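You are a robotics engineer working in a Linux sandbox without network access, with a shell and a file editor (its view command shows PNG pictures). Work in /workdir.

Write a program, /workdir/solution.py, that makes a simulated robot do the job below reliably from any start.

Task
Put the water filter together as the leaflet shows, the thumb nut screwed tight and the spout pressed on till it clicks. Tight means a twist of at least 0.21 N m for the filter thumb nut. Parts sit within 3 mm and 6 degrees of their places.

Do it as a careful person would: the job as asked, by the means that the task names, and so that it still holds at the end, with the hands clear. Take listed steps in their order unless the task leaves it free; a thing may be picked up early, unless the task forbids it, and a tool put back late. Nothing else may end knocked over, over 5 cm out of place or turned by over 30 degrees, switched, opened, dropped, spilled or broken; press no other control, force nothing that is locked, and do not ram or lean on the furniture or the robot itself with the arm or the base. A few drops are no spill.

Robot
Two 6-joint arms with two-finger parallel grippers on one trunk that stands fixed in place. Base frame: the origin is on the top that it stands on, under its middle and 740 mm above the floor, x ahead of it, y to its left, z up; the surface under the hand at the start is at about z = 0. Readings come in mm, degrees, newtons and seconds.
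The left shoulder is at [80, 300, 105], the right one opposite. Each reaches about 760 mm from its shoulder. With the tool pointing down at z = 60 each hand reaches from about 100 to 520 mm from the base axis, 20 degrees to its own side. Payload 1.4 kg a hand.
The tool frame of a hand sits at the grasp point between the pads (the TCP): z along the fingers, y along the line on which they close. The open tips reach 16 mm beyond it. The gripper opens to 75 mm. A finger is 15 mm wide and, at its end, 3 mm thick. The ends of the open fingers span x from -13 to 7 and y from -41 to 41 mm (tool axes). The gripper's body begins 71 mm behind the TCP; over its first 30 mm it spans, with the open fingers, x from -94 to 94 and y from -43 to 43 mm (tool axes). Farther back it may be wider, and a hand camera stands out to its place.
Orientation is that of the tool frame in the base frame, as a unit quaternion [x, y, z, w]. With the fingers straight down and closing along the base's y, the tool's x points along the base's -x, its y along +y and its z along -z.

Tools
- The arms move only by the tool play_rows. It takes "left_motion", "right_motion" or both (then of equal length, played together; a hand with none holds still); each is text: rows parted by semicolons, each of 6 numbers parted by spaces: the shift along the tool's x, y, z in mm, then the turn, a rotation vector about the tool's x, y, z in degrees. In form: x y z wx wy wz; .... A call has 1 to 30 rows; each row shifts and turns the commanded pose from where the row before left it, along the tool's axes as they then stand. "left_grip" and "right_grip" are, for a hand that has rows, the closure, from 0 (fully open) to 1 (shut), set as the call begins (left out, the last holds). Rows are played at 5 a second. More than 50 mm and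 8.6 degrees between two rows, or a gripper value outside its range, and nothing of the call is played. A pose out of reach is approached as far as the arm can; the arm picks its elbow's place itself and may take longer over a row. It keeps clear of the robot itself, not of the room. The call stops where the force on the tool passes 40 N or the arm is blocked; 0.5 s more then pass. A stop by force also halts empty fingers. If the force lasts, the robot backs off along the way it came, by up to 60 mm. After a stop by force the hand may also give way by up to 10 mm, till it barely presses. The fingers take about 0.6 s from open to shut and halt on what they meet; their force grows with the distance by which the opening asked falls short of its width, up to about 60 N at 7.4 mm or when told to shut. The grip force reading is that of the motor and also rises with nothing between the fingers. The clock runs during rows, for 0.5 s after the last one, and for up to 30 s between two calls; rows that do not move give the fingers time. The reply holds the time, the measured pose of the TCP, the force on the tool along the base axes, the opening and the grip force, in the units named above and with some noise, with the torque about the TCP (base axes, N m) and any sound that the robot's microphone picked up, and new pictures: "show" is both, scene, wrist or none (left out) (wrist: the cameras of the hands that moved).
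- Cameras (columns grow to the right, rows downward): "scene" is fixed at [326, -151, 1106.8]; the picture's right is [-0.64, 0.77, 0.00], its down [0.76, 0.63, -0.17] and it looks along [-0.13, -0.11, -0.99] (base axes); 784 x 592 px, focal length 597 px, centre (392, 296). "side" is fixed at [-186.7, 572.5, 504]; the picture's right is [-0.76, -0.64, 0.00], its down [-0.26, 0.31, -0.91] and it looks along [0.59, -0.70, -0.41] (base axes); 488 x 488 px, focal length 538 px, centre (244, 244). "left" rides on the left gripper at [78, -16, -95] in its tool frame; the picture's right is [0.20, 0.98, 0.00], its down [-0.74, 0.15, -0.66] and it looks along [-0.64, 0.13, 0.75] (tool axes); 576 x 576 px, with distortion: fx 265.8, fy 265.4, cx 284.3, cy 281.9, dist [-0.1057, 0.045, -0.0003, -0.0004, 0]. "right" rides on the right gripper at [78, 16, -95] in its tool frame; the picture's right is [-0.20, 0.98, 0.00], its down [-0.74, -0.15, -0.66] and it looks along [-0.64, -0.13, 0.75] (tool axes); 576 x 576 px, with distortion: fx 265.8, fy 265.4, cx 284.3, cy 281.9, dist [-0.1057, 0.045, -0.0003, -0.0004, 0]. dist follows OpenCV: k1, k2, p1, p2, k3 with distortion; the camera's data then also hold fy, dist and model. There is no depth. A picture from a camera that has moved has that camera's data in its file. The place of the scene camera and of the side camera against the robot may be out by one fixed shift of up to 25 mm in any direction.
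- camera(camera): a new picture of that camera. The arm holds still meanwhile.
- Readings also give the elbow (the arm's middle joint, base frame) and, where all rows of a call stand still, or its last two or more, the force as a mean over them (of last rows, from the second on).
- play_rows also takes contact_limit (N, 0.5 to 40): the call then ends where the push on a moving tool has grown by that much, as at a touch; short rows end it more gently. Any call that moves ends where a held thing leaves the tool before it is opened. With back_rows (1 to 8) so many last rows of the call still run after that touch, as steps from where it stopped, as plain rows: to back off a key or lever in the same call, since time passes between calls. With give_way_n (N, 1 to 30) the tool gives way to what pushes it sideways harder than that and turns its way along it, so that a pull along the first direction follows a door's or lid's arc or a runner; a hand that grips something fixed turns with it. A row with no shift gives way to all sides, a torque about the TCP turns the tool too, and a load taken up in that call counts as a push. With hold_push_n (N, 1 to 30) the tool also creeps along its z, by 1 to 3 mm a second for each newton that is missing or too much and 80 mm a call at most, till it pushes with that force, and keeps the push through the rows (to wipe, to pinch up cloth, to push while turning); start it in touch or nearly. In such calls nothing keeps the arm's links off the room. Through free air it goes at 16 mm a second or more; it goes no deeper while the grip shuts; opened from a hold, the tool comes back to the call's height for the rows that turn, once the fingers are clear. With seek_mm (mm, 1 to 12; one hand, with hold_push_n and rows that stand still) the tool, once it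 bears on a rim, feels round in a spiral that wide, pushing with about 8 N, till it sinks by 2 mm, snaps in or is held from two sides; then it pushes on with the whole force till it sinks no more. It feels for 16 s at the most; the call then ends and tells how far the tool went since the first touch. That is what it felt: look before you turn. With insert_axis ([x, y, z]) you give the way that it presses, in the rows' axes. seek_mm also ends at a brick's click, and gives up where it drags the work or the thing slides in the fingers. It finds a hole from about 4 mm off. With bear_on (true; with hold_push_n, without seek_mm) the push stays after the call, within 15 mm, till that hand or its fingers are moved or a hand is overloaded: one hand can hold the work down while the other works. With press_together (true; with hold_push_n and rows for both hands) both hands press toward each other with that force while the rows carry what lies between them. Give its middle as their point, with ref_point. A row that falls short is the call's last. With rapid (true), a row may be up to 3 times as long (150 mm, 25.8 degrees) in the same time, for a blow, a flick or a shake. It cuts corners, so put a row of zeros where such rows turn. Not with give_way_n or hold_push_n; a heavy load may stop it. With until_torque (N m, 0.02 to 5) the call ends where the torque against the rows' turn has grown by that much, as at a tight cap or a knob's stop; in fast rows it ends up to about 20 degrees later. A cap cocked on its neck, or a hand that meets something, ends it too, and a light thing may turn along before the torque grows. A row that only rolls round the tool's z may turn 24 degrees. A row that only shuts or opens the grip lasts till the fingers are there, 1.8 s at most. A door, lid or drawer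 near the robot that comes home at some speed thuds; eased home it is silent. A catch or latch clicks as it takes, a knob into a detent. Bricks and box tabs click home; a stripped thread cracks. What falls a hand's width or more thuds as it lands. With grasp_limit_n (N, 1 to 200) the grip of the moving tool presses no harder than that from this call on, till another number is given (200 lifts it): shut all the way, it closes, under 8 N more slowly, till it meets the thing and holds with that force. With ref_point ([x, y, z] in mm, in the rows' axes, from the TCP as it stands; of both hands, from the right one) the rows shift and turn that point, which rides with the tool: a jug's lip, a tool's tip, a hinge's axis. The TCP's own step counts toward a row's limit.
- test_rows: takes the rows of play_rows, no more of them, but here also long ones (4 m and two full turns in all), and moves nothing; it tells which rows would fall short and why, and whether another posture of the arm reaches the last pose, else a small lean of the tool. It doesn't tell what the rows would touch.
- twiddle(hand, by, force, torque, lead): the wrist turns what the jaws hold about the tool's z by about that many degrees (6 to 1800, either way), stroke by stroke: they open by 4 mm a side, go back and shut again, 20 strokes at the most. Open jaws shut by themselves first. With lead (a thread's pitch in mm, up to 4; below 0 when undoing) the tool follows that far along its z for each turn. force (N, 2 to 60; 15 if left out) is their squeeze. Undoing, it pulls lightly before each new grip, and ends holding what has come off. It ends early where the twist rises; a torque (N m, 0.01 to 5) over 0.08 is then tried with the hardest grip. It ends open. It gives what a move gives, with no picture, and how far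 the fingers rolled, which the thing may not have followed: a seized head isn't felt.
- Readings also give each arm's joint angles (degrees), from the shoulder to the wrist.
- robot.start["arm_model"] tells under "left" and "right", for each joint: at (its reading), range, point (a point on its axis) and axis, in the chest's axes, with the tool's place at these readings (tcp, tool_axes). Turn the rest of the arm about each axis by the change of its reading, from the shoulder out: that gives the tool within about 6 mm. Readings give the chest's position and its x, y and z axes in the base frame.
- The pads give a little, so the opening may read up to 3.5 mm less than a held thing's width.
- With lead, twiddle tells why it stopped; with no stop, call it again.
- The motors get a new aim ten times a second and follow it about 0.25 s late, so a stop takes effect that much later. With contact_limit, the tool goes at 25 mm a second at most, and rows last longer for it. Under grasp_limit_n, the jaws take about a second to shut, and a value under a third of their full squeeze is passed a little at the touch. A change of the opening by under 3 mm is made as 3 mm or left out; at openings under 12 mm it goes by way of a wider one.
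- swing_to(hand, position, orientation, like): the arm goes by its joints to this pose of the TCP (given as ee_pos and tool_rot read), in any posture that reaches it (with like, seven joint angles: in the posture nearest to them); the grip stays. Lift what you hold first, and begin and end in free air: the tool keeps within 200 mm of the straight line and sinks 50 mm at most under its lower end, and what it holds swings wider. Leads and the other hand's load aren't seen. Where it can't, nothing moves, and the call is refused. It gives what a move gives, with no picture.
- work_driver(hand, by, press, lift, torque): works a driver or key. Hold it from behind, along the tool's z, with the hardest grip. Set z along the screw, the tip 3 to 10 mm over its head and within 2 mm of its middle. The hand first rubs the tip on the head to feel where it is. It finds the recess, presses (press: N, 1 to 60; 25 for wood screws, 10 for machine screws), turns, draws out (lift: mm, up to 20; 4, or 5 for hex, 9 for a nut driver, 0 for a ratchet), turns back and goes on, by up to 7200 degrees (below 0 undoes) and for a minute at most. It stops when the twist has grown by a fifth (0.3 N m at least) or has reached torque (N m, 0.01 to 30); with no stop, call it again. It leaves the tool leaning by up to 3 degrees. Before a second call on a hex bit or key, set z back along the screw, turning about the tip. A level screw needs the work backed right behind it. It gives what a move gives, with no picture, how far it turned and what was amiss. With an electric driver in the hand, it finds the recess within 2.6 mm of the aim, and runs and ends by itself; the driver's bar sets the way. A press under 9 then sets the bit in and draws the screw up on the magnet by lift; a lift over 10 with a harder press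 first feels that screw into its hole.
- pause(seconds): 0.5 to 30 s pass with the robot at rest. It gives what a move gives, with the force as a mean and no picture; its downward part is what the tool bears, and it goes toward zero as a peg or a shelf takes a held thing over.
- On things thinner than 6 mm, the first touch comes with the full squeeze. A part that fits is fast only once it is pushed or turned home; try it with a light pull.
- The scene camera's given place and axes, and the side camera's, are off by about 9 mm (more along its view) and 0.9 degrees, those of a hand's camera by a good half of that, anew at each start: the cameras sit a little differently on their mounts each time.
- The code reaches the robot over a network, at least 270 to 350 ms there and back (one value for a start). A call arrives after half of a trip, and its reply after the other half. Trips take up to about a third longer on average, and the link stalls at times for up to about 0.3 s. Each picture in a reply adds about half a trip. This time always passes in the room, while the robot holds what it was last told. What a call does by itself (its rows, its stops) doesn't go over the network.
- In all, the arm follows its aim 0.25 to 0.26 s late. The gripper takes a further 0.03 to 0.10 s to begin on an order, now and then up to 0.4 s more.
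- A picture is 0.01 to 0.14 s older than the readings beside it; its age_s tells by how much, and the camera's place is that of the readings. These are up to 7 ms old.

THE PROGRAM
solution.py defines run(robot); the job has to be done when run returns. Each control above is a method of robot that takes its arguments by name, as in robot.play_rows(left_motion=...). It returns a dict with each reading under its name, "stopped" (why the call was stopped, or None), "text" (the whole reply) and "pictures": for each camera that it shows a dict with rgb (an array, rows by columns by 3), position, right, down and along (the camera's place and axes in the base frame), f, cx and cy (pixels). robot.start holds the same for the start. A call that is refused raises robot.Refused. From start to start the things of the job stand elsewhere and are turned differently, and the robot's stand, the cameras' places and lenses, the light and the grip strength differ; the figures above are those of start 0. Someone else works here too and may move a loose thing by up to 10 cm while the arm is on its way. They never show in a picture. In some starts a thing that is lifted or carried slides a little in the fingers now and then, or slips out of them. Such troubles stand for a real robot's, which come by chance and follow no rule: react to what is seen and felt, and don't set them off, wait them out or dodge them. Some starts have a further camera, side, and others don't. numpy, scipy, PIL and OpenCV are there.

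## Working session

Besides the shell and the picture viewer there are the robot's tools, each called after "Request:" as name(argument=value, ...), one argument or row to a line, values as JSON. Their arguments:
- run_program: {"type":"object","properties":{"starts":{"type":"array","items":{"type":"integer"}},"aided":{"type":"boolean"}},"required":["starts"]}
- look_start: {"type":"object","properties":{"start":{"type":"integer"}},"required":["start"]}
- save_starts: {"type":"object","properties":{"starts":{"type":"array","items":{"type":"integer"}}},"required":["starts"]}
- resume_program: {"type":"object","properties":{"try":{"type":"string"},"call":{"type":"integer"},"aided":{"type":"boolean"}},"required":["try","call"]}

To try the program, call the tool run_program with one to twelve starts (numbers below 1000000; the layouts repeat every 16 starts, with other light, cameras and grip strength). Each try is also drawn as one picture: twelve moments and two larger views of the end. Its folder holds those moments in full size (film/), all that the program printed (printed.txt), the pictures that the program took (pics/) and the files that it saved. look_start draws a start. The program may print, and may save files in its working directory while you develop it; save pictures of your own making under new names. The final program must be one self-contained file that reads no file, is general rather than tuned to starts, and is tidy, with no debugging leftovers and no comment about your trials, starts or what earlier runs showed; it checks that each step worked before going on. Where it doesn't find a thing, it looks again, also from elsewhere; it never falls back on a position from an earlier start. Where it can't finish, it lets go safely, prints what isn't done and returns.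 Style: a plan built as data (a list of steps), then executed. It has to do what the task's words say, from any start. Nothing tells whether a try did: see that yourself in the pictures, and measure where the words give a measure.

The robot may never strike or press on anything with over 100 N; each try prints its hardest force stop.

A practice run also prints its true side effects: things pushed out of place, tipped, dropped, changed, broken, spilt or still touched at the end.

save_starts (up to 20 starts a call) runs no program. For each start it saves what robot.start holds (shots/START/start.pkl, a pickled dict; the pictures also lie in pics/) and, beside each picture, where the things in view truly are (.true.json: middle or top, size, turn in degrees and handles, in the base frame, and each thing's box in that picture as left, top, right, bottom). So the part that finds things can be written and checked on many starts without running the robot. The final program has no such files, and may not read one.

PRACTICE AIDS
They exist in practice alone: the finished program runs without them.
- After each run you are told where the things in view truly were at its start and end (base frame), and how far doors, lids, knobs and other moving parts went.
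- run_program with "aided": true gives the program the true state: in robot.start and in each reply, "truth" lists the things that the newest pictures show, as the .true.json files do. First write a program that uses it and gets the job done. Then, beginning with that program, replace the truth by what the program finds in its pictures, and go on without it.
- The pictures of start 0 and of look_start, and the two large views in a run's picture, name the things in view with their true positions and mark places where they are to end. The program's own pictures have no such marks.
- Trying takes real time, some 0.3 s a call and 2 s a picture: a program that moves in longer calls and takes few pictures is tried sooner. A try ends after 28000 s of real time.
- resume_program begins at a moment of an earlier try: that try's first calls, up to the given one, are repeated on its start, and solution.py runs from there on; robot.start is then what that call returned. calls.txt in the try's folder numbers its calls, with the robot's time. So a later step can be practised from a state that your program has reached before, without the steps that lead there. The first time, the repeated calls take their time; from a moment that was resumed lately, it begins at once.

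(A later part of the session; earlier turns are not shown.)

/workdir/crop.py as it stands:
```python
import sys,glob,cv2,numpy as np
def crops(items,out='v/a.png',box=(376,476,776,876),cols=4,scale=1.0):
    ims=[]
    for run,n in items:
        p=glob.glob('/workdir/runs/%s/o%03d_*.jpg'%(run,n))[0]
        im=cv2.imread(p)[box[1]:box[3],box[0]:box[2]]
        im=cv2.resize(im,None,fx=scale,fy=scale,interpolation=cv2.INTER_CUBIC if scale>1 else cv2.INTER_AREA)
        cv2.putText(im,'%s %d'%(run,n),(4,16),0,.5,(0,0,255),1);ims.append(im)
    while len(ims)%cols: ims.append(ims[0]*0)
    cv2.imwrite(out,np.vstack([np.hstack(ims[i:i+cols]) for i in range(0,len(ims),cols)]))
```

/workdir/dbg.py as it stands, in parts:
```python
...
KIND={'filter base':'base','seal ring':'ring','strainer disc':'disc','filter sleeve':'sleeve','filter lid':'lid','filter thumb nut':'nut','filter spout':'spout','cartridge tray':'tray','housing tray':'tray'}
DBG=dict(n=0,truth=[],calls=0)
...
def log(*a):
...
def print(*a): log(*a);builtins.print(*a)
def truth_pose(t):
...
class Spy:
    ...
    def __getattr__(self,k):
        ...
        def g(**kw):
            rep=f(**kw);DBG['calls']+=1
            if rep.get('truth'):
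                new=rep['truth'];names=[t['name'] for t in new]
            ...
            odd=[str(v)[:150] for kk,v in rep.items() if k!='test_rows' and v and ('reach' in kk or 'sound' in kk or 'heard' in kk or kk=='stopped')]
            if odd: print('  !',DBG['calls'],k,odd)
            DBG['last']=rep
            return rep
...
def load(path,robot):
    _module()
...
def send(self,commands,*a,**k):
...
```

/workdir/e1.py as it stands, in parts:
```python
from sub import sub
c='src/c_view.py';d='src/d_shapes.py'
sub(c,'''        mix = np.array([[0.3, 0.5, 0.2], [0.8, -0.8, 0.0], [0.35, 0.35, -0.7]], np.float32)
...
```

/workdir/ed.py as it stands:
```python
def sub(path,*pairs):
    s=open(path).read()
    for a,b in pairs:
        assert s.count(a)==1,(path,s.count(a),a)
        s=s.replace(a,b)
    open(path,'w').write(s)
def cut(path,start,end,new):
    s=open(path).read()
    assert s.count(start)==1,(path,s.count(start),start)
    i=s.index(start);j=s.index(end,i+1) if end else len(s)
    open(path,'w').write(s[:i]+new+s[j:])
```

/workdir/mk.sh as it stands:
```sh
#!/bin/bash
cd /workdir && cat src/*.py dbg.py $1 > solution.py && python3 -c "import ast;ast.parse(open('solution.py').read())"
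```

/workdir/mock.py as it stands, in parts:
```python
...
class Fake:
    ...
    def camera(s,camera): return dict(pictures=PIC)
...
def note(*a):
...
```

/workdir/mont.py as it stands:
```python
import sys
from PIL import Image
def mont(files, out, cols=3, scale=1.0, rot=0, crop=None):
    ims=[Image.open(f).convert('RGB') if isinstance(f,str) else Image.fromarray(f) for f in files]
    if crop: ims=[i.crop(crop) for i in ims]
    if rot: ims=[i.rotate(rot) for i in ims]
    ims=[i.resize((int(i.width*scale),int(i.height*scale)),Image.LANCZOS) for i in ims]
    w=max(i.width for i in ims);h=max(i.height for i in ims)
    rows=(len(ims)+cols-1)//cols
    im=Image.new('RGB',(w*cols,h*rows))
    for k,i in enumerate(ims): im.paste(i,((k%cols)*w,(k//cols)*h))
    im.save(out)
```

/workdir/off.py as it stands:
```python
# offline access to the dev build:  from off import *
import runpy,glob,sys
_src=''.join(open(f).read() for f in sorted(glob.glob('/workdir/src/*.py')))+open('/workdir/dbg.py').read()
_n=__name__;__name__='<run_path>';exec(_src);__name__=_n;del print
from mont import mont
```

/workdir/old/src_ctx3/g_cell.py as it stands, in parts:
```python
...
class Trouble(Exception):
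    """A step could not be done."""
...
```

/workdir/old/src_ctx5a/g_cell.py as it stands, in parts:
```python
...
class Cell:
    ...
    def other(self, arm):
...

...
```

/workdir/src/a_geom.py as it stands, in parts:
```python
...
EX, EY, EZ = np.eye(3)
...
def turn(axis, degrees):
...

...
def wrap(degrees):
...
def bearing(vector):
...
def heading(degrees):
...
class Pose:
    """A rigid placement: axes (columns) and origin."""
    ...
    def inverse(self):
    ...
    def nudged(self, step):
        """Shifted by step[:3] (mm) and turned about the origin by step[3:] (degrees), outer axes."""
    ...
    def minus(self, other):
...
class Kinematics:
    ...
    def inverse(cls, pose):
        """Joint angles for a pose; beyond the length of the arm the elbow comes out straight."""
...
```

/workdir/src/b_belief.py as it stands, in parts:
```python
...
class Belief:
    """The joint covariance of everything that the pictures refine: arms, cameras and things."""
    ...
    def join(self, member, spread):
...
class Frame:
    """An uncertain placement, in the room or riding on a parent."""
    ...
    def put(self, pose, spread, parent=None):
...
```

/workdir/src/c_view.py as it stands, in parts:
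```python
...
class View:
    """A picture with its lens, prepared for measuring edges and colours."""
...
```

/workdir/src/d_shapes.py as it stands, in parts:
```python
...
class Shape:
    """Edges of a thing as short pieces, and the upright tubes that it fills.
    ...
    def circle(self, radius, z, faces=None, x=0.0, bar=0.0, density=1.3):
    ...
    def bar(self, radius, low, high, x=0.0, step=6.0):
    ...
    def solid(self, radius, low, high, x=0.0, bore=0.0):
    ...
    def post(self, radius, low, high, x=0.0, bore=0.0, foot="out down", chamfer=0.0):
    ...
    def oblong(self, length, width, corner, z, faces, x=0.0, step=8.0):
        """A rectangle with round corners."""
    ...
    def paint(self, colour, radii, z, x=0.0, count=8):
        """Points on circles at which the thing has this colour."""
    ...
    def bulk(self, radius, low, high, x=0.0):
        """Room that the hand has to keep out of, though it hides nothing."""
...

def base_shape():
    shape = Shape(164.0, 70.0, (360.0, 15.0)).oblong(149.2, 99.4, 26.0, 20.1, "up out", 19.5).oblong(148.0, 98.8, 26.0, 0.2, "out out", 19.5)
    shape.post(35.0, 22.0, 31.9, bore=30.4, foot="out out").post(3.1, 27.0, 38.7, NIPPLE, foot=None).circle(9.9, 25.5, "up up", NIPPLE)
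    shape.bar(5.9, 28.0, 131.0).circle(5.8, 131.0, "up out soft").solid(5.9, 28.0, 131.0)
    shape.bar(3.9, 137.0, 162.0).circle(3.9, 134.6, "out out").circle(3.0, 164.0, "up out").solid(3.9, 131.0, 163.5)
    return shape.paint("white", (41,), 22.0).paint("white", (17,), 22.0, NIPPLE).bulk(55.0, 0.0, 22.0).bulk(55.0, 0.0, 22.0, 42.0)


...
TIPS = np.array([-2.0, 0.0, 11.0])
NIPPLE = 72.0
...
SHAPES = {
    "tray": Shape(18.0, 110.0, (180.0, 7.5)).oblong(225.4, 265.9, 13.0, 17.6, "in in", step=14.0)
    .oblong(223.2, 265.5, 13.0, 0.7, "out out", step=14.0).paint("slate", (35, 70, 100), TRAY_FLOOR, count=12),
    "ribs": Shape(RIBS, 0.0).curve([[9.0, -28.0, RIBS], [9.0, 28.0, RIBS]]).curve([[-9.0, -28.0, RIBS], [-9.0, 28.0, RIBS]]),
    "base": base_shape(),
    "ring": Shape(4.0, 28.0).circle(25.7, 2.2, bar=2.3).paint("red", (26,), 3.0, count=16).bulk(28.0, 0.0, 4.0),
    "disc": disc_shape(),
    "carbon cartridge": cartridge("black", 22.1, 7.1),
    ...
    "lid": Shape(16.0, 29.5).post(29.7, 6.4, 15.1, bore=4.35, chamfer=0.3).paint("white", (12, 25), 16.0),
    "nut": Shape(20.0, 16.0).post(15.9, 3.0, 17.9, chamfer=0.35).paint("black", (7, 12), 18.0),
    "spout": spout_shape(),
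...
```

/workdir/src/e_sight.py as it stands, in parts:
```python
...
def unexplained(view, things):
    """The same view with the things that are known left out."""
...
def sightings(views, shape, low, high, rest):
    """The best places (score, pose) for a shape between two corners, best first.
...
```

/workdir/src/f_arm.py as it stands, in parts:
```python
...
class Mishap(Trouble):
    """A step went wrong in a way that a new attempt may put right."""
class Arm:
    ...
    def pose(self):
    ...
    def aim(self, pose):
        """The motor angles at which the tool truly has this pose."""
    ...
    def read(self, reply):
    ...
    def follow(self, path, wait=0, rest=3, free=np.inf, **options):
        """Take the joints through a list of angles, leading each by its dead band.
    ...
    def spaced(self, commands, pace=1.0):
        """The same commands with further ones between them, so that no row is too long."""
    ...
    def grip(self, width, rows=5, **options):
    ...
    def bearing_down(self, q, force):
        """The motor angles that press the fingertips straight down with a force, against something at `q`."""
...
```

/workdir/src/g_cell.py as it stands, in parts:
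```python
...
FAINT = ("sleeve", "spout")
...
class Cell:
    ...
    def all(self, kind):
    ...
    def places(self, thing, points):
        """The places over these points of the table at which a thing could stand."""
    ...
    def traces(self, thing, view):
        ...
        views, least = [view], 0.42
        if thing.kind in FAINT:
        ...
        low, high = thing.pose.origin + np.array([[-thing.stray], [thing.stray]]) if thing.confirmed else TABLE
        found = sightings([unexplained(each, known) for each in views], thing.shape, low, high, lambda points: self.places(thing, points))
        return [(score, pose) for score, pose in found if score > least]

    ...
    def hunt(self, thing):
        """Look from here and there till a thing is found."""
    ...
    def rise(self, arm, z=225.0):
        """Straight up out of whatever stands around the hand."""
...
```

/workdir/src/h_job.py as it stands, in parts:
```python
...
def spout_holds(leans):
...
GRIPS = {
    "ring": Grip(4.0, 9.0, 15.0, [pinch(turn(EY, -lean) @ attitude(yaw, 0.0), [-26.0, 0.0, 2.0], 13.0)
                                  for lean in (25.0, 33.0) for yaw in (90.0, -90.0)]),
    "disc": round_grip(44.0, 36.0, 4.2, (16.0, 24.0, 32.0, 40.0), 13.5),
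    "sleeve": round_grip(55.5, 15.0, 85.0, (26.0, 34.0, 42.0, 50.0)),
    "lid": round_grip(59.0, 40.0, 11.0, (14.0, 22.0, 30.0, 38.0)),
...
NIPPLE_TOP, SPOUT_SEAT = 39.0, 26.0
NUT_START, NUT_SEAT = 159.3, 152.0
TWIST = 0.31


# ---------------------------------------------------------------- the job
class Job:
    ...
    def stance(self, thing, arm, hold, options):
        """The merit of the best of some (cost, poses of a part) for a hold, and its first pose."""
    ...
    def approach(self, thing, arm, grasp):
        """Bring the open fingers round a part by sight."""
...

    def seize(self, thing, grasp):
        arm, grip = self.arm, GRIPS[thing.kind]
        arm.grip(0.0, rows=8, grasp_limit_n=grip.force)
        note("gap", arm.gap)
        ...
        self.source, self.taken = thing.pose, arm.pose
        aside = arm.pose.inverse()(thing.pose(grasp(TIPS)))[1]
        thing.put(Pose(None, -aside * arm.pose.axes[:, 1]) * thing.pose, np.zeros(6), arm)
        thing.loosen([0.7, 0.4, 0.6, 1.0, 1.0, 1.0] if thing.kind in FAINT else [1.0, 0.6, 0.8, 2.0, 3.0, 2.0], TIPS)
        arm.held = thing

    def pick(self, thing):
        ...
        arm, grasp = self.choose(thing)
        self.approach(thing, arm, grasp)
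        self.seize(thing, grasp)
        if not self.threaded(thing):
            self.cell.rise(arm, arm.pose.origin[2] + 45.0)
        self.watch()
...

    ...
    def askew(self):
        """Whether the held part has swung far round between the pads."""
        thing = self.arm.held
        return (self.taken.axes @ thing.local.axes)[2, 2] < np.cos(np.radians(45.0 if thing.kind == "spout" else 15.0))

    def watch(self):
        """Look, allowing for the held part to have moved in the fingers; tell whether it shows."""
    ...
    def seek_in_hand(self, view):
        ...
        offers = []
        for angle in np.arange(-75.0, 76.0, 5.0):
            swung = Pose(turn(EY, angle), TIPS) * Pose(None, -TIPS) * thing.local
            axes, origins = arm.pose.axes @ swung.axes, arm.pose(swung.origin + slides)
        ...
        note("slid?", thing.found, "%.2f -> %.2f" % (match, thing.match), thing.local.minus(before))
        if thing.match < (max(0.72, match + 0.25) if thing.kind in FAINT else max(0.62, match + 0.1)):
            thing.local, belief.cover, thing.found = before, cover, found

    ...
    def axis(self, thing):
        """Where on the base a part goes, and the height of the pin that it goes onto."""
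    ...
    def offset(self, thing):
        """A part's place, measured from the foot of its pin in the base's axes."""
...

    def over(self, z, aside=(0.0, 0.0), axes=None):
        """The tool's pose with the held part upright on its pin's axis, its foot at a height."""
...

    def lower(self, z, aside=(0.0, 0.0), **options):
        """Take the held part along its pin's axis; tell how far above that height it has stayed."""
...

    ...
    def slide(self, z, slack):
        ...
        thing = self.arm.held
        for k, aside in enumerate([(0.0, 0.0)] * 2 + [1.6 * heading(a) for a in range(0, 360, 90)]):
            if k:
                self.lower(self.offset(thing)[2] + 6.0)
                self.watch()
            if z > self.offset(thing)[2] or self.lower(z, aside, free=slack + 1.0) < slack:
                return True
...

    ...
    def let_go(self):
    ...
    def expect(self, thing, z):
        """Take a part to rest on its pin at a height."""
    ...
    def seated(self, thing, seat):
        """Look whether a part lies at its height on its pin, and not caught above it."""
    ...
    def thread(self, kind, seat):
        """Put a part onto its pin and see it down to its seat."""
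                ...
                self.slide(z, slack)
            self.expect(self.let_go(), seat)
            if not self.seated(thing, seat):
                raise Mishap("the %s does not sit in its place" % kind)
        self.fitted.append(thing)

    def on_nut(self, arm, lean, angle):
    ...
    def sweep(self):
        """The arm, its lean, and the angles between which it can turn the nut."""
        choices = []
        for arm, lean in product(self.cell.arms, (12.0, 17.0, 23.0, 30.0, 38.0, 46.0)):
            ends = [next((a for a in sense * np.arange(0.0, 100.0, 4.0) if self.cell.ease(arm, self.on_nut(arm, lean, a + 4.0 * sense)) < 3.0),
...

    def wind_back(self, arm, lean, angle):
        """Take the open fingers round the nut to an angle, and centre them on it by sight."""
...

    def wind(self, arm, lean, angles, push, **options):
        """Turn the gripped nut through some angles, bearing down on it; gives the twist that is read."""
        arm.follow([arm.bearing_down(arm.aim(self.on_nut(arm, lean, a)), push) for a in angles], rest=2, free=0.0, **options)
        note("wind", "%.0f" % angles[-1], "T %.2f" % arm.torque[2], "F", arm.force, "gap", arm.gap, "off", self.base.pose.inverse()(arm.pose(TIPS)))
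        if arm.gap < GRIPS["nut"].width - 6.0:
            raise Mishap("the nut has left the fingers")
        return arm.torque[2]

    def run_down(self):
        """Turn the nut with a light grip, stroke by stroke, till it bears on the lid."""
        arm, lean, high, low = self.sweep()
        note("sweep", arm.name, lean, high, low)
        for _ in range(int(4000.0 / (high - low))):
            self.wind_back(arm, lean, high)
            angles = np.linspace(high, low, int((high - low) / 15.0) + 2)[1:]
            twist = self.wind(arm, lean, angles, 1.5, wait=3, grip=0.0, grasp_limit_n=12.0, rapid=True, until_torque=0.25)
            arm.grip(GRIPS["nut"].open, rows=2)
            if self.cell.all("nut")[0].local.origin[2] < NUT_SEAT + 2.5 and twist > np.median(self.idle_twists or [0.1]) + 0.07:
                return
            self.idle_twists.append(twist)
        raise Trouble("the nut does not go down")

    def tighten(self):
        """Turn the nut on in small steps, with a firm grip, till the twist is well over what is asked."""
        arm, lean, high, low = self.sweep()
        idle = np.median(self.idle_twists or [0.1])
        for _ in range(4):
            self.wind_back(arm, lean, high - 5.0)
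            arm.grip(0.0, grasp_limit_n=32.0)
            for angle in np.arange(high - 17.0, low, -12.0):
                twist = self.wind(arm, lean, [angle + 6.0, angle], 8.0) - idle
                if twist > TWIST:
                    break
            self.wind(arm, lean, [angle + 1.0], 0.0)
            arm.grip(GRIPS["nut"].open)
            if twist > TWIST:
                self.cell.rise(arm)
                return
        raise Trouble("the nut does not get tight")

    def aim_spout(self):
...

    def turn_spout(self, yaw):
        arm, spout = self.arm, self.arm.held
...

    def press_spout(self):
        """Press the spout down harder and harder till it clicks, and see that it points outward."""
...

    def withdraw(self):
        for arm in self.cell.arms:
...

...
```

```bash
cd /workdir && grep -h "slid?" runs/028_start*/log.txt | awk '{f=$2; a=$3; b=$5; if (b>a+0.1 && b>0.62) print}' | head -20; echo; for s in 0 1 2 3 4 5 6 8; do echo "$s: $(awk '/== step/{k=$3} /slid\?/{c[k]++} END{for (i in c) printf "%s:%s ", i, c[i]}' runs/028_start$s/log.txt) | $(grep -c spotted runs/028_start$s/log.txt) spotted | $(awk '/== step/{printf "%s ", $(NF-4)}' runs/028_start$s/log.txt)"; done; grep -h "in hand" runs/028_start*/log.txt | awk '{gsub(/[\[\]]/," "); if ($3*$3+$4*$4+$5*$5>9) print}'
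```

```text
   slid? True 0.62 -> 0.76 [ 0.  -0.1  1.5 -0.3  1.   0.2]
   slid? True 0.69 -> 0.79 [-0.1 -0.1 -0.3 -0.1 -0.4  0.2]
   slid? True 0.60 -> 0.76 [ 0.2 -0.  -5.8  0.   0.2 -0. ]
   slid? True 0.64 -> 0.75 [ -1.9  -0.1  -3.    0.1 -50.3   0. ]
   slid? True 0.54 -> 0.77 [-0.3  0.1 -8.7 -0.4  4.2  0.2]

0: 8:3  | 14 spotted | 0 33 54 76 99 118 137 157 177 199 217 243 
1: 8:4 10:2  | 14 spotted | 0 25 45 66 85 105 127 150 169 193 214 234 
2: 8:4 13:4 14:15  | 14 spotted | 0 29 50 71 92 113 134 154 173 194 213 257 344 357 388 
3: 8:3  | 14 spotted | 0 52 73 94 115 138 161 182 209 229 249 304 403 411 437 456 
4: 8:1 10:3  | 14 spotted | 0 34 53 73 93 113 132 153 172 194 215 
5: 8:4 10:5  | 33 spotted | 0 56 80 100 119 138 160 181 201 224 244 
6: 1:4 8:4  | 14 spotted | 0 25 46 67 87 106 125 144 164 183 205 225 
8: 8:1 10:1 13:1  | 14 spotted | 0 27 49 69 88 110 129 149 169 193 212 238 320 329 362 379 
   in hand  -5.   0.2  0.3 -0.3 -2.3 -0.4    0.4 -0.2 
   in hand  -3.4 -0.9  1.  -0.3 -2.  -1.2   -1. -2. 
   in hand  -3.4 -0.3 -0.8  0.2 -0.1  0.3   -0.7 -0.9 
   in hand  -4.2 -0.1  2.  -0.6 -2.5 -1.     0.5 -0.4 
   in hand  -2.1 -1.2  3.8  0.2 -2.  -1.    0.1 0.4 
   in hand   3.3 -0.2  2.   0.   0.4 -1.1   -0.5 -0.8 
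   in hand  -1.9 -3.7 -6.6 11.8 -6.6  1.9     3.4 -10.7 
   in hand  -3.2  0.5 -1.1 -0.3 -1.9  0.2   0.5 0.1 
   in hand  -8.1  0.2  0.2 -0.3 -2.8 -0.2   0.9 0.4 
```

```bash
cd /workdir && cat > t19.py <<'EOF'
from off import *
import re
KINDS={1:'ring',2:'disc',3:'carbon cartridge',4:'disc',5:'resin cartridge',6:'disc',7:'mineral cartridge',8:'sleeve',9:'lid',10:'nut',13:'spout'}
for run in sorted(glob.glob('runs/%s_start*'%sys.argv[1])):
    step=0;held=False;last=None;pend=None;out=[]
    L=open(run+'/log.txt').read().split('\n')
    for i,l in enumerate(L):
        if l.startswith('== step'): step=int(l.split()[2]);held=False;last=None
        if l.strip().startswith('gap'): held=True;last=None
        m=re.match(r'\s+look (\d+) ',l)
        if m and held and step in KINDS and not any(x.strip().startswith('seat') for x in L[i+1:i+2]):
            n=int(m.group(1));pic,ax,o,op,things,truth=pickle.load(open(run+'/v%03d.pkl'%n,'rb'));k=KINDS[step]
            eye=Pose(ax,o);tip=eye([0,20,125.])
            c=[t for t in truth if KIND.get(t['name'],t['name'])==k]
            if not c: continue
            t=min(c,key=lambda t:np.linalg.norm(np.array(t['centre'])-tip))
            a,p=min([(a,p) for kk,a,p,_ in things if kk==k],key=lambda ap:np.linalg.norm(ap[1]-t['centre']))
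            mid=p+a[:,2]*SHAPES[k].height/2+a[:,0]*17.7*(k=='spout')
            tb=truth_pose([x for x in truth if x['name']=='filter base'][0]);base=[Pose(a_,p_) for kk,a_,p_,_ in things if kk=='base'][0]
            near=np.linalg.norm((mid-base.origin)[:2])<100
            err=(mid-base.origin)-(np.array(t['centre'])-tb.origin)
            if near and np.linalg.norm(err)>2.6 and k!='nut' or t.get('tilt',0)>5: out.append('%d:%s n%d err%s tilt%s'%(step,k[:3],n,turn(EZ,bearing(mid-o)).T@err,t.get('tilt')))
    print(run[5:],'; '.join(out))
EOF
OMP_NUM_THREADS=1 python3 t19.py 028 | cut -c1-700
```

```text
028_start0 8:sle n61 err[2.8 0.3 0.3] tilt1; 8:sle n62 err[ 2.6  0.4 -0.2] tilt2
028_start1 
028_start2 1:rin n11 err[-0.9 -0.2 -0.5] tilt7; 13:spo n113 err[ 2.3 -3.4  0.4] tilt2; 13:spo n114 err[ 1.6 -3.5  0. ] tilt2; 13:spo n115 err[ 1.9 -2.9  0.3] tilt2; 13:spo n116 err[ 2.  -3.4  0. ] tilt2
028_start3 
028_start4 
028_start5 8:sle n70 err[ 5.2  0.4 -3.2] tilt0; 8:sle n71 err[ 4.8  0.2 -3.3] tilt1; 8:sle n72 err[ 5.5  0.8 -3.5] tilt1; 10:nut n89 err[-5.1  3.3 -5.3] tilt90; 10:nut n90 err[-5.2  3.3 -5.3] tilt90; 10:nut n91 err[-5.2  3.4 -5.3] tilt90; 10:nut n92 err[ 0.2  2.8 -5.3] tilt90; 10:nut n93 err[ 3.6  2.8 -5.3] tilt90; 10:nut n94 err[ 3.6  2.8 -5.3] tilt90; 10:nut n95 err[-2.8  2.8 -5.3] tilt90; 10:nut n96 err[-2.8  2.7 -5.3] tilt90; 10:nut n97 err[-0.1  3.5 -5.3] tilt90; 10:nut n98 err[-0.7  1.5 -5.3] tilt90; 10:nut n99 err[-0.3  2.7 -5.3] tilt90; 10:nut n100 err[ 4.6  2.3 -5.2] tilt90; 10:nut n101 err[ 4.   2.2 -5.2] tilt90; 10:nut n102 err[-2.   3.6 -5.1] tilt90; 10:nut n103 err[-1.9  3.7 -5.
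028_start6 1:rin n9 err[ 1.6  3.8 -0.1] tilt18; 1:rin n10 err[ 1.7 -0.2 -1.2] tilt9; 1:rin n11 err[ 0.9 -0.7 -0.4] tilt8; 1:rin n12 err[ 1.  -0.3 -0.3] tilt6
028_start8 
```

```bash
cd /workdir && cp -r src old/src_ctx6a && cat > e2.py <<'EOF'
from ed import *
sub('src/d_shapes.py',
('''def base_shape():
    shape = Shape(164.0, 70.0, (360.0, 15.0)).oblong(149.2, 99.4, 26.0, 20.1, "up out", 19.5).oblong(148.0, 98.8, 26.0, 0.2, "out out", 19.5)
    shape.post(35.0, 22.0, 31.9, bore=30.4, foot="out out").post(3.1, 27.0, 38.7, NIPPLE, foot=None).circle(9.9, 25.5, "up up", NIPPLE)
    shape.bar(5.9, 28.0, 131.0).circle(5.8, 131.0, "up out soft").solid(5.9, 28.0, 131.0)
    shape.bar(3.9, 137.0, 162.0).circle(3.9, 134.6, "out out").circle(3.0, 164.0, "up out").solid(3.9, 131.0, 163.5)
    return shape.paint("white", (41,), 22.0).paint("white", (17,), 22.0, NIPPLE).bulk(55.0, 0.0, 22.0).bulk(55.0, 0.0, 22.0, 42.0)
''','''def plate_shape():
    """The base without its rod."""
    shape = Shape(164.0, 70.0, (360.0, 15.0)).oblong(149.2, 99.4, 26.0, 20.1, "up out", 19.5).oblong(148.0, 98.8, 26.0, 0.2, "out out", 19.5)
    shape.post(35.0, 22.0, 31.9, bore=30.4, foot="out out").post(3.1, 27.0, 38.7, NIPPLE, foot=None).circle(9.9, 25.5, "up up", NIPPLE)
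    return shape.paint("white", (41,), 22.0).paint("white", (17,), 22.0, NIPPLE).bulk(55.0, 0.0, 22.0).bulk(55.0, 0.0, 22.0, 42.0)


def base_shape():
    shape = plate_shape().bar(5.9, 28.0, 131.0).circle(5.8, 131.0, "up out soft").solid(5.9, 28.0, 131.0)
    return shape.bar(3.9, 137.0, 162.0).circle(3.9, 134.6, "out out").circle(3.0, 164.0, "up out").solid(3.9, 131.0, 163.5)
'''),
('''    "base": base_shape(),
''','''    "base": base_shape(),
    "plate": plate_shape(),
'''),
('post(15.9, 3.0, 17.9, chamfer=0.35)','post(15.85, 3.65, 17.9, chamfer=0.5)'))
EOF
python3 e2.py && cat > t20.py <<'EOF'
from off import *
import time
def go(run,n):
    pic,ax,o,op,things,truth=pickle.load(open('runs/%s/v%03d.pkl'%(run,n),'rb'))
    b=Belief();v=View(pic,Frame(b,Pose(ax,o),np.zeros(6)));v.open=op.astype(np.float32)
    p=[Pose(a,p) for k,a,p,_ in things if k=='base'][0];tb=truth_pose([t for t in truth if t['name']=='filter base'][0])
    out=[]
    for k in ('base','plate'):
        f=sightings([v],SHAPES[k],p.origin-150,p.origin+150,lambda pts:pts)
        out.append(' '.join('%.2f(%.0f,%.0f)'%(s,np.linalg.norm(q.origin-p.origin),wrap(bearing(q.axes[:,0])-bearing(tb.axes[:,0]))) for s,q in f[:2]))
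    print(run,n,' | '.join(out))
for n in (99,100,101): go('028_start6',n)
import re
for s in (0,2,3,8):
    run='028_start%d'%s;L=open('runs/%s/log.txt'%run).read().split('\n')
    ns=[int(L[i-1].split()[1]) for i,l in enumerate(L) if l.strip().startswith('seat') and L[i-1].strip().startswith('look')]
    for n in ns[2::3]: go(run,n)
EOF
OMP_NUM_THREADS=1 python3 t20.py; python3 -c "
from crop import *
crops([('028_start6',n) for n in (98,99,100)],box=(0,0,1152,1152),cols=3,scale=.42)"
```

```text
028_start6 99 0.36(10,-0) 0.23(12,-178) | 0.56(11,1) 0.37(11,30)
028_start6 100 0.37(8,0) 0.25(8,175) | 0.56(8,1) 0.37(8,-178)
028_start6 101 0.39(8,0) 0.26(13,34) | 0.58(7,0) 0.38(7,179)
028_start0 29 0.59(1,-1) 0.38(10,-135) | 0.56(1,-1) 0.31(5,-178)
028_start0 50 0.60(1,-0) 0.42(2,-176) | 0.65(1,-0) 0.38(2,-178)
028_start0 71 0.38(1,-1) 0.23(2,-144) | 0.54(1,-0) 0.32(1,-179)
028_start2 29 0.63(1,-0) 0.52(1,176) | 0.63(1,-0) 0.50(5,180)
028_start2 50 0.59(1,1) 0.43(1,180) | 0.66(1,0) 0.44(6,-179)
028_start2 71 0.34(1,-2) 0.31(1,180) | 0.48(1,1) 0.43(1,180)
028_start3 36 0.50(0,0) 0.39(10,63) | 0.46(0,-1) 0.34(9,-92)
028_start3 57 0.44(0,-0) 0.32(64,85) | 0.47(0,-1) 0.33(61,83)
028_start3 78 0.38(1,0) 0.29(2,-29) | 0.52(2,0) 0.34(2,174)
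028_start8 27 0.45(4,-5) 0.37(4,-104) | 0.46(1,-1) 0.27(7,-90)
028_start8 48 0.54(0,-1) 0.33(1,178) | 0.60(0,0) 0.33(1,-179)
028_start8 69 0.39(0,-1) 0.19(52,90) | 0.52(0,-1) 0.26(6,-69)
```

View /workdir/v/a.png

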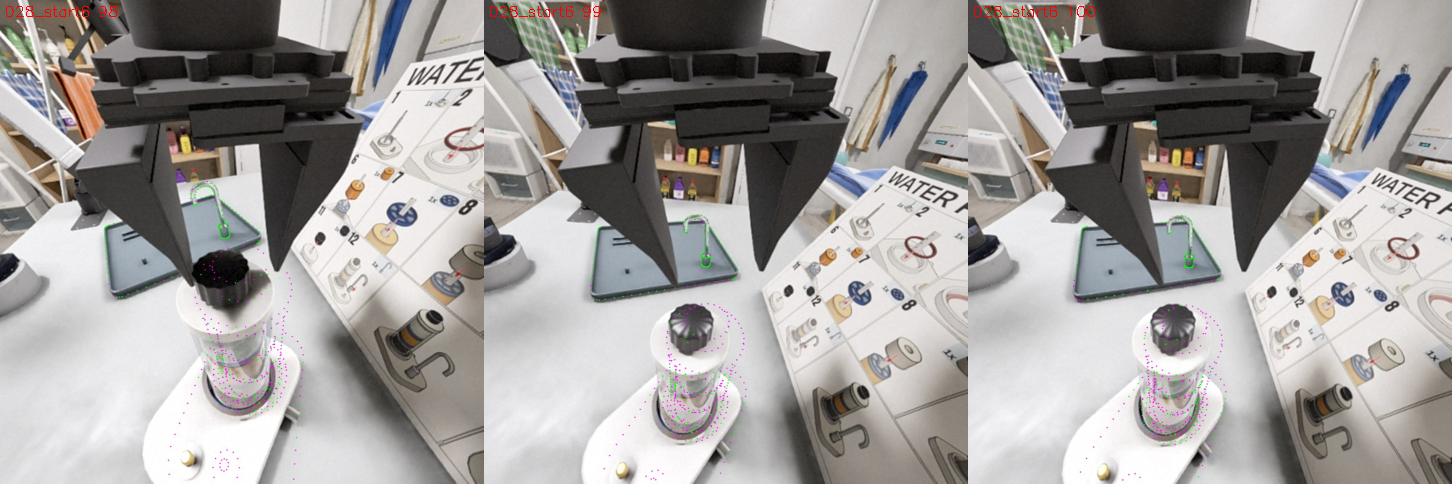

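```bash
cd /workdir && cat ed.py && cat > e2.py <<'EOF'
from ed import *
sub('src/g_cell.py',
('''        found = sightings([unexplained(each, known) for each in views], thing.shape, low, high, lambda points: self.places(thing, points))
''','''        shape = SHAPES["plate"] if thing.kind == "base" and any(other.parent is thing for other in self.things) else thing.shape
        found = sightings([unexplained(each, known) for each in views], shape, low, high, lambda points: self.places(thing, points))
'''))
J='src/h_job.py'
sub(J,
('''        aside = arm.pose.inverse()(thing.pose(grasp(TIPS)))[1]
        thing.put(Pose(None, -aside * arm.pose.axes[:, 1]) * thing.pose, np.zeros(6), arm)
''','''        aside = arm.pose.inverse()(thing.pose(grasp(TIPS)))[1]
        yaw = arm.pose.minus(thing.pose * grasp)[5] * thing.shape.turned
        thing.put(thing.pose.nudged(np.r_[-aside * arm.pose.axes[:, 1], yaw * EZ]), np.zeros(6), arm)
'''),
('''    def seize(self, thing, grasp):
''','''    def seize(self, thing, grasp):
        """Shut the fingers; they centre the part and square it up between them."""
'''),
('''        self.approach(thing, arm, grasp)
        self.seize(thing, grasp)
        if not self.threaded''','''        self.approach(thing, arm, grasp)
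        self.seize(thing, grasp)
        arm.heard = arm.other.heard = ""
        if not self.threaded'''),
('''        for angle in np.arange(-75.0, 76.0, 5.0):
''','''        for angle in np.arange(-15.0, 16.0, 5.0) if thing.found else np.arange(-75.0, 76.0, 5.0):
'''),
('''        if thing.match < (max(0.72, match + 0.25) if thing.kind in FAINT else max(0.62, match + 0.1)):
''','''        needed = max(0.72, match + 0.25) if thing.kind in FAINT else max(0.62, match + 0.1)
        if thing.match < needed + 0.002 * np.linalg.norm(thing.local.minus(before)[3:]):
'''),
('''        thing = self.arm.held
        place = self.base.pose([self.axis(thing)[0] + aside[0], aside[1], z])
''','''        thing = self.arm.held
        place = self.base.pose([self.axis(thing)[0], 0.0, z]) + aside
'''),
('def over(self, z, aside=(0.0, 0.0), axes=None)','def over(self, z, aside=0.0, axes=None)'),
('def lower(self, z, aside=(0.0, 0.0), **options)','def lower(self, z, aside=0.0, **options)'),
('''        for k, aside in enumerate([(0.0, 0.0)] * 2 + [1.6 * heading(a) for a in range(0, 360, 90)]):
''','''        sight = bearing(thing.pose.origin - self.arm.camera.pose.origin)
        for k, (far, way) in enumerate(PROBES):
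'''),
('self.lower(z, aside, free=slack + 1.0) < slack','self.lower(z, far * heading(sight + way), free=slack + 1.0) < slack'),
('''TWIST = 0.31
''','''TWIST = 0.31
PROBES = ((0.0, 0.0), (0.0, 0.0), (1.6, 0.0), (1.6, 180.0), (1.6, 90.0), (1.6, -90.0), (3.2, 0.0), (3.2, 180.0))
'''),
('''        """The arm, its lean, and the angles between which it can turn the nut."""
''','''        """The arm, its lean, and the angles between which it can turn the nut."""
        self.cell.hunt(self.base)
'''))
cut(J,'    def wind(self, arm','    def turn_spout','''    def wind(self, arm, lean, angles, push, **options):
        """Turn the gripped nut through some angles, bearing down on it; gives the twist that is read."""
        whole = arm.follow([arm.bearing_down(arm.aim(self.on_nut(arm, lean, a)), push) for a in angles], rest=2, free=0.0, **options)
        note("wind", "%.0f" % angles[-1], "T %.2f" % arm.torque[2], "F", arm.force, "gap", arm.gap, "off", self.base.pose.inverse()(arm.pose(TIPS)))
        if arm.gap < GRIPS["nut"].width - 6.0:
            raise Mishap("the nut has left the fingers")
        return arm.torque[2] if whole else np.inf

    def idle(self):
        """The twist that is read while the nut runs free: the wrist's own friction."""
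        return np.median(self.idle_twists or [0.1])

    def run_down(self):
        """Turn the nut with a light grip, stroke by stroke, till it is about to bear on the lid."""
        arm, lean, high, low = self.sweep()
        note("sweep", arm.name, lean, high, low)
        angles = np.linspace(high, low, int((high - low) / 15.0) + 2)[1:]
        for _ in range(int(4000.0 / (high - low))):
            self.wind_back(arm, lean, high)
            left = self.cell.all("nut")[0].local.origin[2] - NUT_SEAT
            if left < 1.2:
                return
            twist = self.wind(arm, lean, angles, 1.5, wait=3, grip=0.0, grasp_limit_n=12.0, rapid=True, until_torque=0.25)
            arm.grip(GRIPS["nut"].open, rows=2)
            if left < 2.5 and twist > self.idle() + 0.1:
                return
            self.idle_twists.append(min(twist, 0.2))
        raise Trouble("the nut does not go down")

    def tighten(self):
        """Turn the nut on in small steps till the twist is well over what is asked; bearing down keeps the base still."""
        arm, lean, high, low = self.sweep()
        for _ in range(int(1000.0 / (high - low)) + 1):
            self.wind_back(arm, lean, high)
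            arm.grip(0.0, grasp_limit_n=45.0)
            angle, end, twist = high, low, 0.15
            while angle > end + 6.0 and twist < TWIST:
                step = min(12.0 if twist >= 0.15 else 24.0, angle - end)
                angle -= step
                twist = self.wind(arm, lean, angle + step * np.array([0.6, 0.2, 0.0]), 12.0) - self.idle()
                end = max(end, angle - 60.0) if twist >= 0.15 else low
            self.wind(arm, lean, [angle + 1.0], 0.0)
            arm.grip(GRIPS["nut"].open)
            if twist >= TWIST:
                self.cell.rise(arm)
                return
        raise Trouble("the nut does not get tight")

    def aim_spout(self):
        """Turn the spout on its nipple till a look shows it pointing about outward; end holding it there."""
        cell, spout = self.cell, self.cell.all("spout")[0]
        for _ in range(5):
            cell.hunt(self.base)
            yaw, choices = bearing(spout.local.axes[:, 0]), []
            for arm, (rank, hold), share in product(cell.arms, enumerate(spout_holds((12.0, 6.0, 18.0, 26.0))), (1.0, 0.6)):
                poses = [self.base.pose * Pose(turn(EZ, yaw * (1.0 - k)), spout.local.origin) for k in (0.0, share / 2.0, share)]
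                merit = self.stance(spout, arm, hold, [(0.0, poses)])[0]
                choices.append((min(merit, 5.0) - 0.3 * rank * (merit > 0.0) - 4.0 * (share < 1.0), arm, hold, share))
            merit, arm, hold, share = max(choices, key=lambda choice: choice[0])
            note("spout yaw %.1f" % yaw, arm.name, share, merit, bearing(hold.axes[:, 2]), np.degrees(np.arccos(-hold.axes[2, 2])))
            self.approach(spout, arm, hold)
            self.seize(spout, hold)
            self.watch()
            for _ in range(2):
                self.turn_spout(yaw * (1.0 - share))
            if share == 1.0 and abs(yaw) < 12.0:
                return
            if not self.seated(self.let_go(), SPOUT_SEAT + 1.0):
                raise Mishap("the spout has come off its nipple")
        raise Trouble("the spout cannot be turned outward")

''')
cut(J,'    def press_spout','    def withdraw','''    def clicked(self):
        return any("snap" in arm.heard for arm in self.cell.arms)

    def press_spout(self):
        """Press the spout down harder and harder till it clicks, and see that it points outward."""
        spout = self.cell.all("spout")[0]
        if self.arm.held:
            self.expect(self.let_go(), SPOUT_SEAT + 1.0)
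        if spout.parent is not self.base:
            self.thread("spout", SPOUT_SEAT + 1.0)
        if not self.clicked():
            self.aim_spout()
            arm = self.arm
            rest = arm.q + arm.bias
            for force in np.arange(8.0, 45.0, 5.0):
                if not self.clicked() and arm.force[2] < 33.0:
                    arm.send(arm.spaced([arm.bearing_down(rest, force)]) + [arm.bearing_down(rest, force)] * 3)
                    note("press", force, arm.force, arm.torque, self.offset(spout), arm.heard)
            arm.send(arm.spaced([rest]) + [rest])
            self.let_go()
        if not self.seated(spout, SPOUT_SEAT) or not self.clicked():
            raise Mishap("the spout has not clicked home")
        note("spout", spout.found, self.offset(spout), bearing(spout.local.axes[:, 0]))
        if abs(bearing(spout.local.axes[:, 0])) > 6.0:
            raise Trouble("the spout does not point outward")

''')
sub(J,('''            self.expect(self.let_go(), seat)
            if not self.seated(thing, seat):
''','''            if not self.seated(self.let_go(), seat):
'''),
('''        self.fitted.append(thing)
''','''        self.fitted.append(thing)
'''))
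EOF
python3 e2.py && ./mk.sh xf.py && cat mock.py | head -70
```

```text
def sub(path,*pairs):
    s=open(path).read()
    for a,b in pairs:
        assert s.count(a)==1,(path,s.count(a),a)
        s=s.replace(a,b)
    open(path,'w').write(s)
def cut(path,start,end,new):
    s=open(path).read()
    assert s.count(start)==1,(path,s.count(start),start)
    i=s.index(start);j=s.index(end,i+1) if end else len(s)
    open(path,'w').write(s[:i]+new+s[j:])
# logic-only mock: python3 mock.py RUN/pN FROM faultrate seeds...
exec(open("/workdir/off.py").read().replace("from mont import mont",""))
import traceback,os
os.chdir('/tmp');log=lambda *a:None
class Refused(Exception): pass
PIC=pickle.load(open('/workdir/shots/0/start.pkl','rb'))['pictures']
class Fake:
    Refused=Refused
    def bind(s,job,rate,seed):
        s.job,s.rate,s.rng,s.n,s.turned=job,rate,np.random.default_rng(seed),0,0.
        s.st={a.name:dict(cmd=Kinematics.forward(a.command),q=a.q.copy(),gap=a.gap,arm=a) for a in job.cell.arms}
    def fault(s,k=1): return s.rng.random()<s.rate*k
    def camera(s,camera): return dict(pictures=PIC)
    def play_rows(s,**k):
        s.n+=1;rep=dict(stopped=None,pictures=dict(PIC),time=s.n)
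        if s.n>3000: raise RuntimeError('endless')
        for n,t in s.st.items():
            a=t['arm'];F=np.zeros(3);T=np.array([0,0,.1])
            if n+'_motion' in k:
                rows=np.array([r.split() for r in k[n+'_motion'].split(';')],float);m=3 if k.get('rapid') else 1
                if len(rows)>30 or np.linalg.norm(rows[:,:3],axis=1).max()>50*m or np.linalg.norm(rows[:,3:],axis=1).max()>8.6*m or not np.isfinite(rows).all(): raise RuntimeError('refused %s'%rows)
                q0=t['q'].copy()
                for r in rows:
                    t['cmd']=t['cmd']*Pose(turn(r[3:],1),r[:3]);c=Kinematics.inverse(t['cmd']);b=Arm.BAND+Arm.BAND_PER_LOAD*abs(Kinematics.loads(c))
                    if Kinematics.margin(c)<-1 and c[2]>30 or c[2]<16: print('  beyond limit',np.round(c))
                    t['q']=np.clip(t['q'],c-b,c+b)
                t['q']+=s.rng.normal(size=6)*.1*(abs(t['q']-q0)>.1)
                if n+'_grip' in k:
                    w=OPEN*(1-k[n+'_grip']);tip=a.pose(TIPS)
                    near=min((x for x in s.job.cell.things if x.kind in GRIPS),key=lambda x:min(np.linalg.norm(x.pose(h(TIPS))-tip) for h in GRIPS[x.kind].holds))
                    t['gap']=w if w>1 else (0 if s.fault() else GRIPS[near.kind].width-1)
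                    if 'until_torque' in k:
                        s.turned+=130;near.local=Pose(near.local.axes,at_height(near.local.origin,max(159.3-s.turned/360*1.35,152)))
                if s.turned>2000 and abs(t['gap']-30)<.1: s.turned+=10;T[2]+=(s.turned-2000)*.0007
                if a.held and s.fault(.3): t['gap']=0;rep['stopped']='held thing left'
                elif s.fault(.1): rep['stopped']='force'
                if a.held and a.held.kind=='spout' and len(rows)==4 and s.rng.random()<.3: rep['heard']='snap'
            p=Kinematics.forward(t['q'])
            rep.update({n+'_tool_rot':Rotation.from_matrix(p.axes).as_quat(),n+'_ee_pos':p.origin+a.stand,n+'_finger_gap':t['gap'],n+'_ft_force':F,n+'_torque':T})
        if rep['stopped']:
            for t in s.st.values(): t['cmd']=Kinematics.forward(t['q'])
        return rep
def absorb(belief,view,things,others):
    for t in things:
        t.shown=float(view.shows(t.pose.origin[None])[0]);t.found=bool(t.shown) and not R.fault(.5);t.match=.9*t.found
        if t.kind!='fingers' and isinstance(t.parent,Arm) and R.fault(.3): t.local=t.local.nudged(R.rng.normal(size=6)*[3,0,3,0,15,0])
def gather(self,view):
    for t in self.things:
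        if t.doubted and R.rng.random()<.5:
            t.doubted=False
            if t.kind!='tray': t.put(Pose(t.pose.axes,t.pose.origin+np.r_[R.rng.normal(size=2)*15,0]),lying(1))
Cell.gather=gather;Cell.look=_look;Arm.send=_send
def note(*a):
    if os.environ.get('V'): print('  ',*a)
def note_offset(*a): pass
for seed in map(int,sys.argv[4:]):
    R=Fake();job=load(sys.argv[1],R);R.bind(job,float(sys.argv[3]),seed);t0=time.time()
    try:
        try:
            for k in range(int(sys.argv[2]),len(PLAN)): carry_out(job,*PLAN[k])
            print(seed,'DONE',R.n,'%.0fs'%(time.time()-t0))
        except Trouble as e:
            print(seed,'STOPPED',k,e)
            with suppress(Trouble): job.leave_off()
    except Exception: print(seed,traceback.format_exc()[-900:])
```

```bash
cd /workdir && cat > e2.py <<'EOF'
from ed import *
cut('src/h_job.py','    def tighten','    def aim_spout','''    def tighten(self):
        """Turn the nut on in small steps till the twist is well over what is asked; bearing down keeps the base still."""
        (arm, lean, high, low), push = self.sweep(), 12.0
        for _ in range(int(1000.0 / (high - low)) + 1):
            self.wind_back(arm, lean, high)
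            arm.grip(0.0, grasp_limit_n=45.0)
            angle, twist, stiff = high, 0.0, 0.0
            while angle > low + 6.0 and twist < TWIST and stiff < 60.0:
                step = min(24.0 if twist < 0.15 and angle < high else 12.0, angle - low)
                angle -= step
                twist = self.wind(arm, lean, angle + step * np.array([0.6, 0.2, 0.0]), push) - self.idle()
                stiff = stiff + step if twist >= 0.15 else 0.0
            self.wind(arm, lean, [angle + 1.0], 0.0)
            arm.grip(GRIPS["nut"].open)
            if twist >= TWIST or stiff >= 60.0 and twist >= TWIST - 0.04:
                self.cell.rise(arm)
                return
            push = min(push + 5.0 * (stiff >= 60.0), 22.0)
        raise Trouble("the nut does not get tight")

''')
sub('dbg.py',("if odd: print('  !',DBG['calls'],k,odd)","if odd: (log if 'torque grew' in odd[0] or odd==['snap'] else print)('  !',DBG['calls'],k,odd)"))
EOF
python3 e2.py && ./mk.sh xf.py && export OMP_NUM_THREADS=1 && timeout 500 python3 mock.py 028_start2/p9 10 0 1 2 2>&1 | tail -8; timeout 400 python3 mock.py 028_start3/p9 10 0.05 1 2 3 4 2>&1 | tail -30
```

```text
1 STOPPED 12 the nut does not get tight
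2 STOPPED 12 the nut does not get tight
run the thumb nut down: the nut has left the fingers
run the thumb nut down: the nut has left the fingers
run the thumb nut down: the nut has left the fingers
run the thumb nut down: the nut has left the fingers
screw the thumb nut tight: the nut has left the fingers
screw the thumb nut tight: the nut has left the fingers
1 STOPPED 12 the nut does not get tight
set the thumb nut on the rod: the left arm was stopped (held thing left)
run the thumb nut down: the nut has left the fingers
run the thumb nut down: the left arm was stopped (force)
2 STOPPED 12 the nut does not get tight
3 STOPPED 12 the nut does not get tight
set the thumb nut on the rod: the left arm was stopped (held thing left)
screw the thumb nut tight: the left arm was stopped (force)
screw the thumb nut tight: the nut has left the fingers
4 STOPPED 12 the nut does not get tight
```

```bash
cd /workdir && python3 - <<'EOF'
from ed import *
sub('mock.py',("if s.turned>2000 and abs(t['gap']-30)<.1: s.turned+=10;T[2]+=(s.turned-2000)*.0007","if s.turned>1500 and abs(t['gap']-30)<.1 and 'until_torque' not in k: s.turned+=15;T[2]+=max(s.turned-2000,0)*.0037"))
EOF
export OMP_NUM_THREADS=1; timeout 500 python3 mock.py 028_start2/p9 10 0 1 2 2>&1 | tail -8; timeout 400 python3 mock.py 028_start3/p9 10 0.05 1 2 3 4 2>&1 | grep -v "left the fingers" | tail -30
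```

```text
1 DONE 168 2s
2 DONE 173 2s
press the spout on: the left arm was stopped (force)
1 DONE 204 3s
set the thumb nut on the rod: the left arm was stopped (held thing left)
run the thumb nut down: the left arm was stopped (force)
press the spout on: the spout has not clicked home
2 DONE 191 2s
set the spout on its nipple: the left arm was stopped (force)
set the spout on its nipple: the left arm was stopped (held thing left)
press the spout on: the left arm was stopped (held thing left)
3 DONE 182 2s
set the thumb nut on the rod: the left arm was stopped (held thing left)
screw the thumb nut tight: the left arm was stopped (force)
4 DONE 170 2s
```

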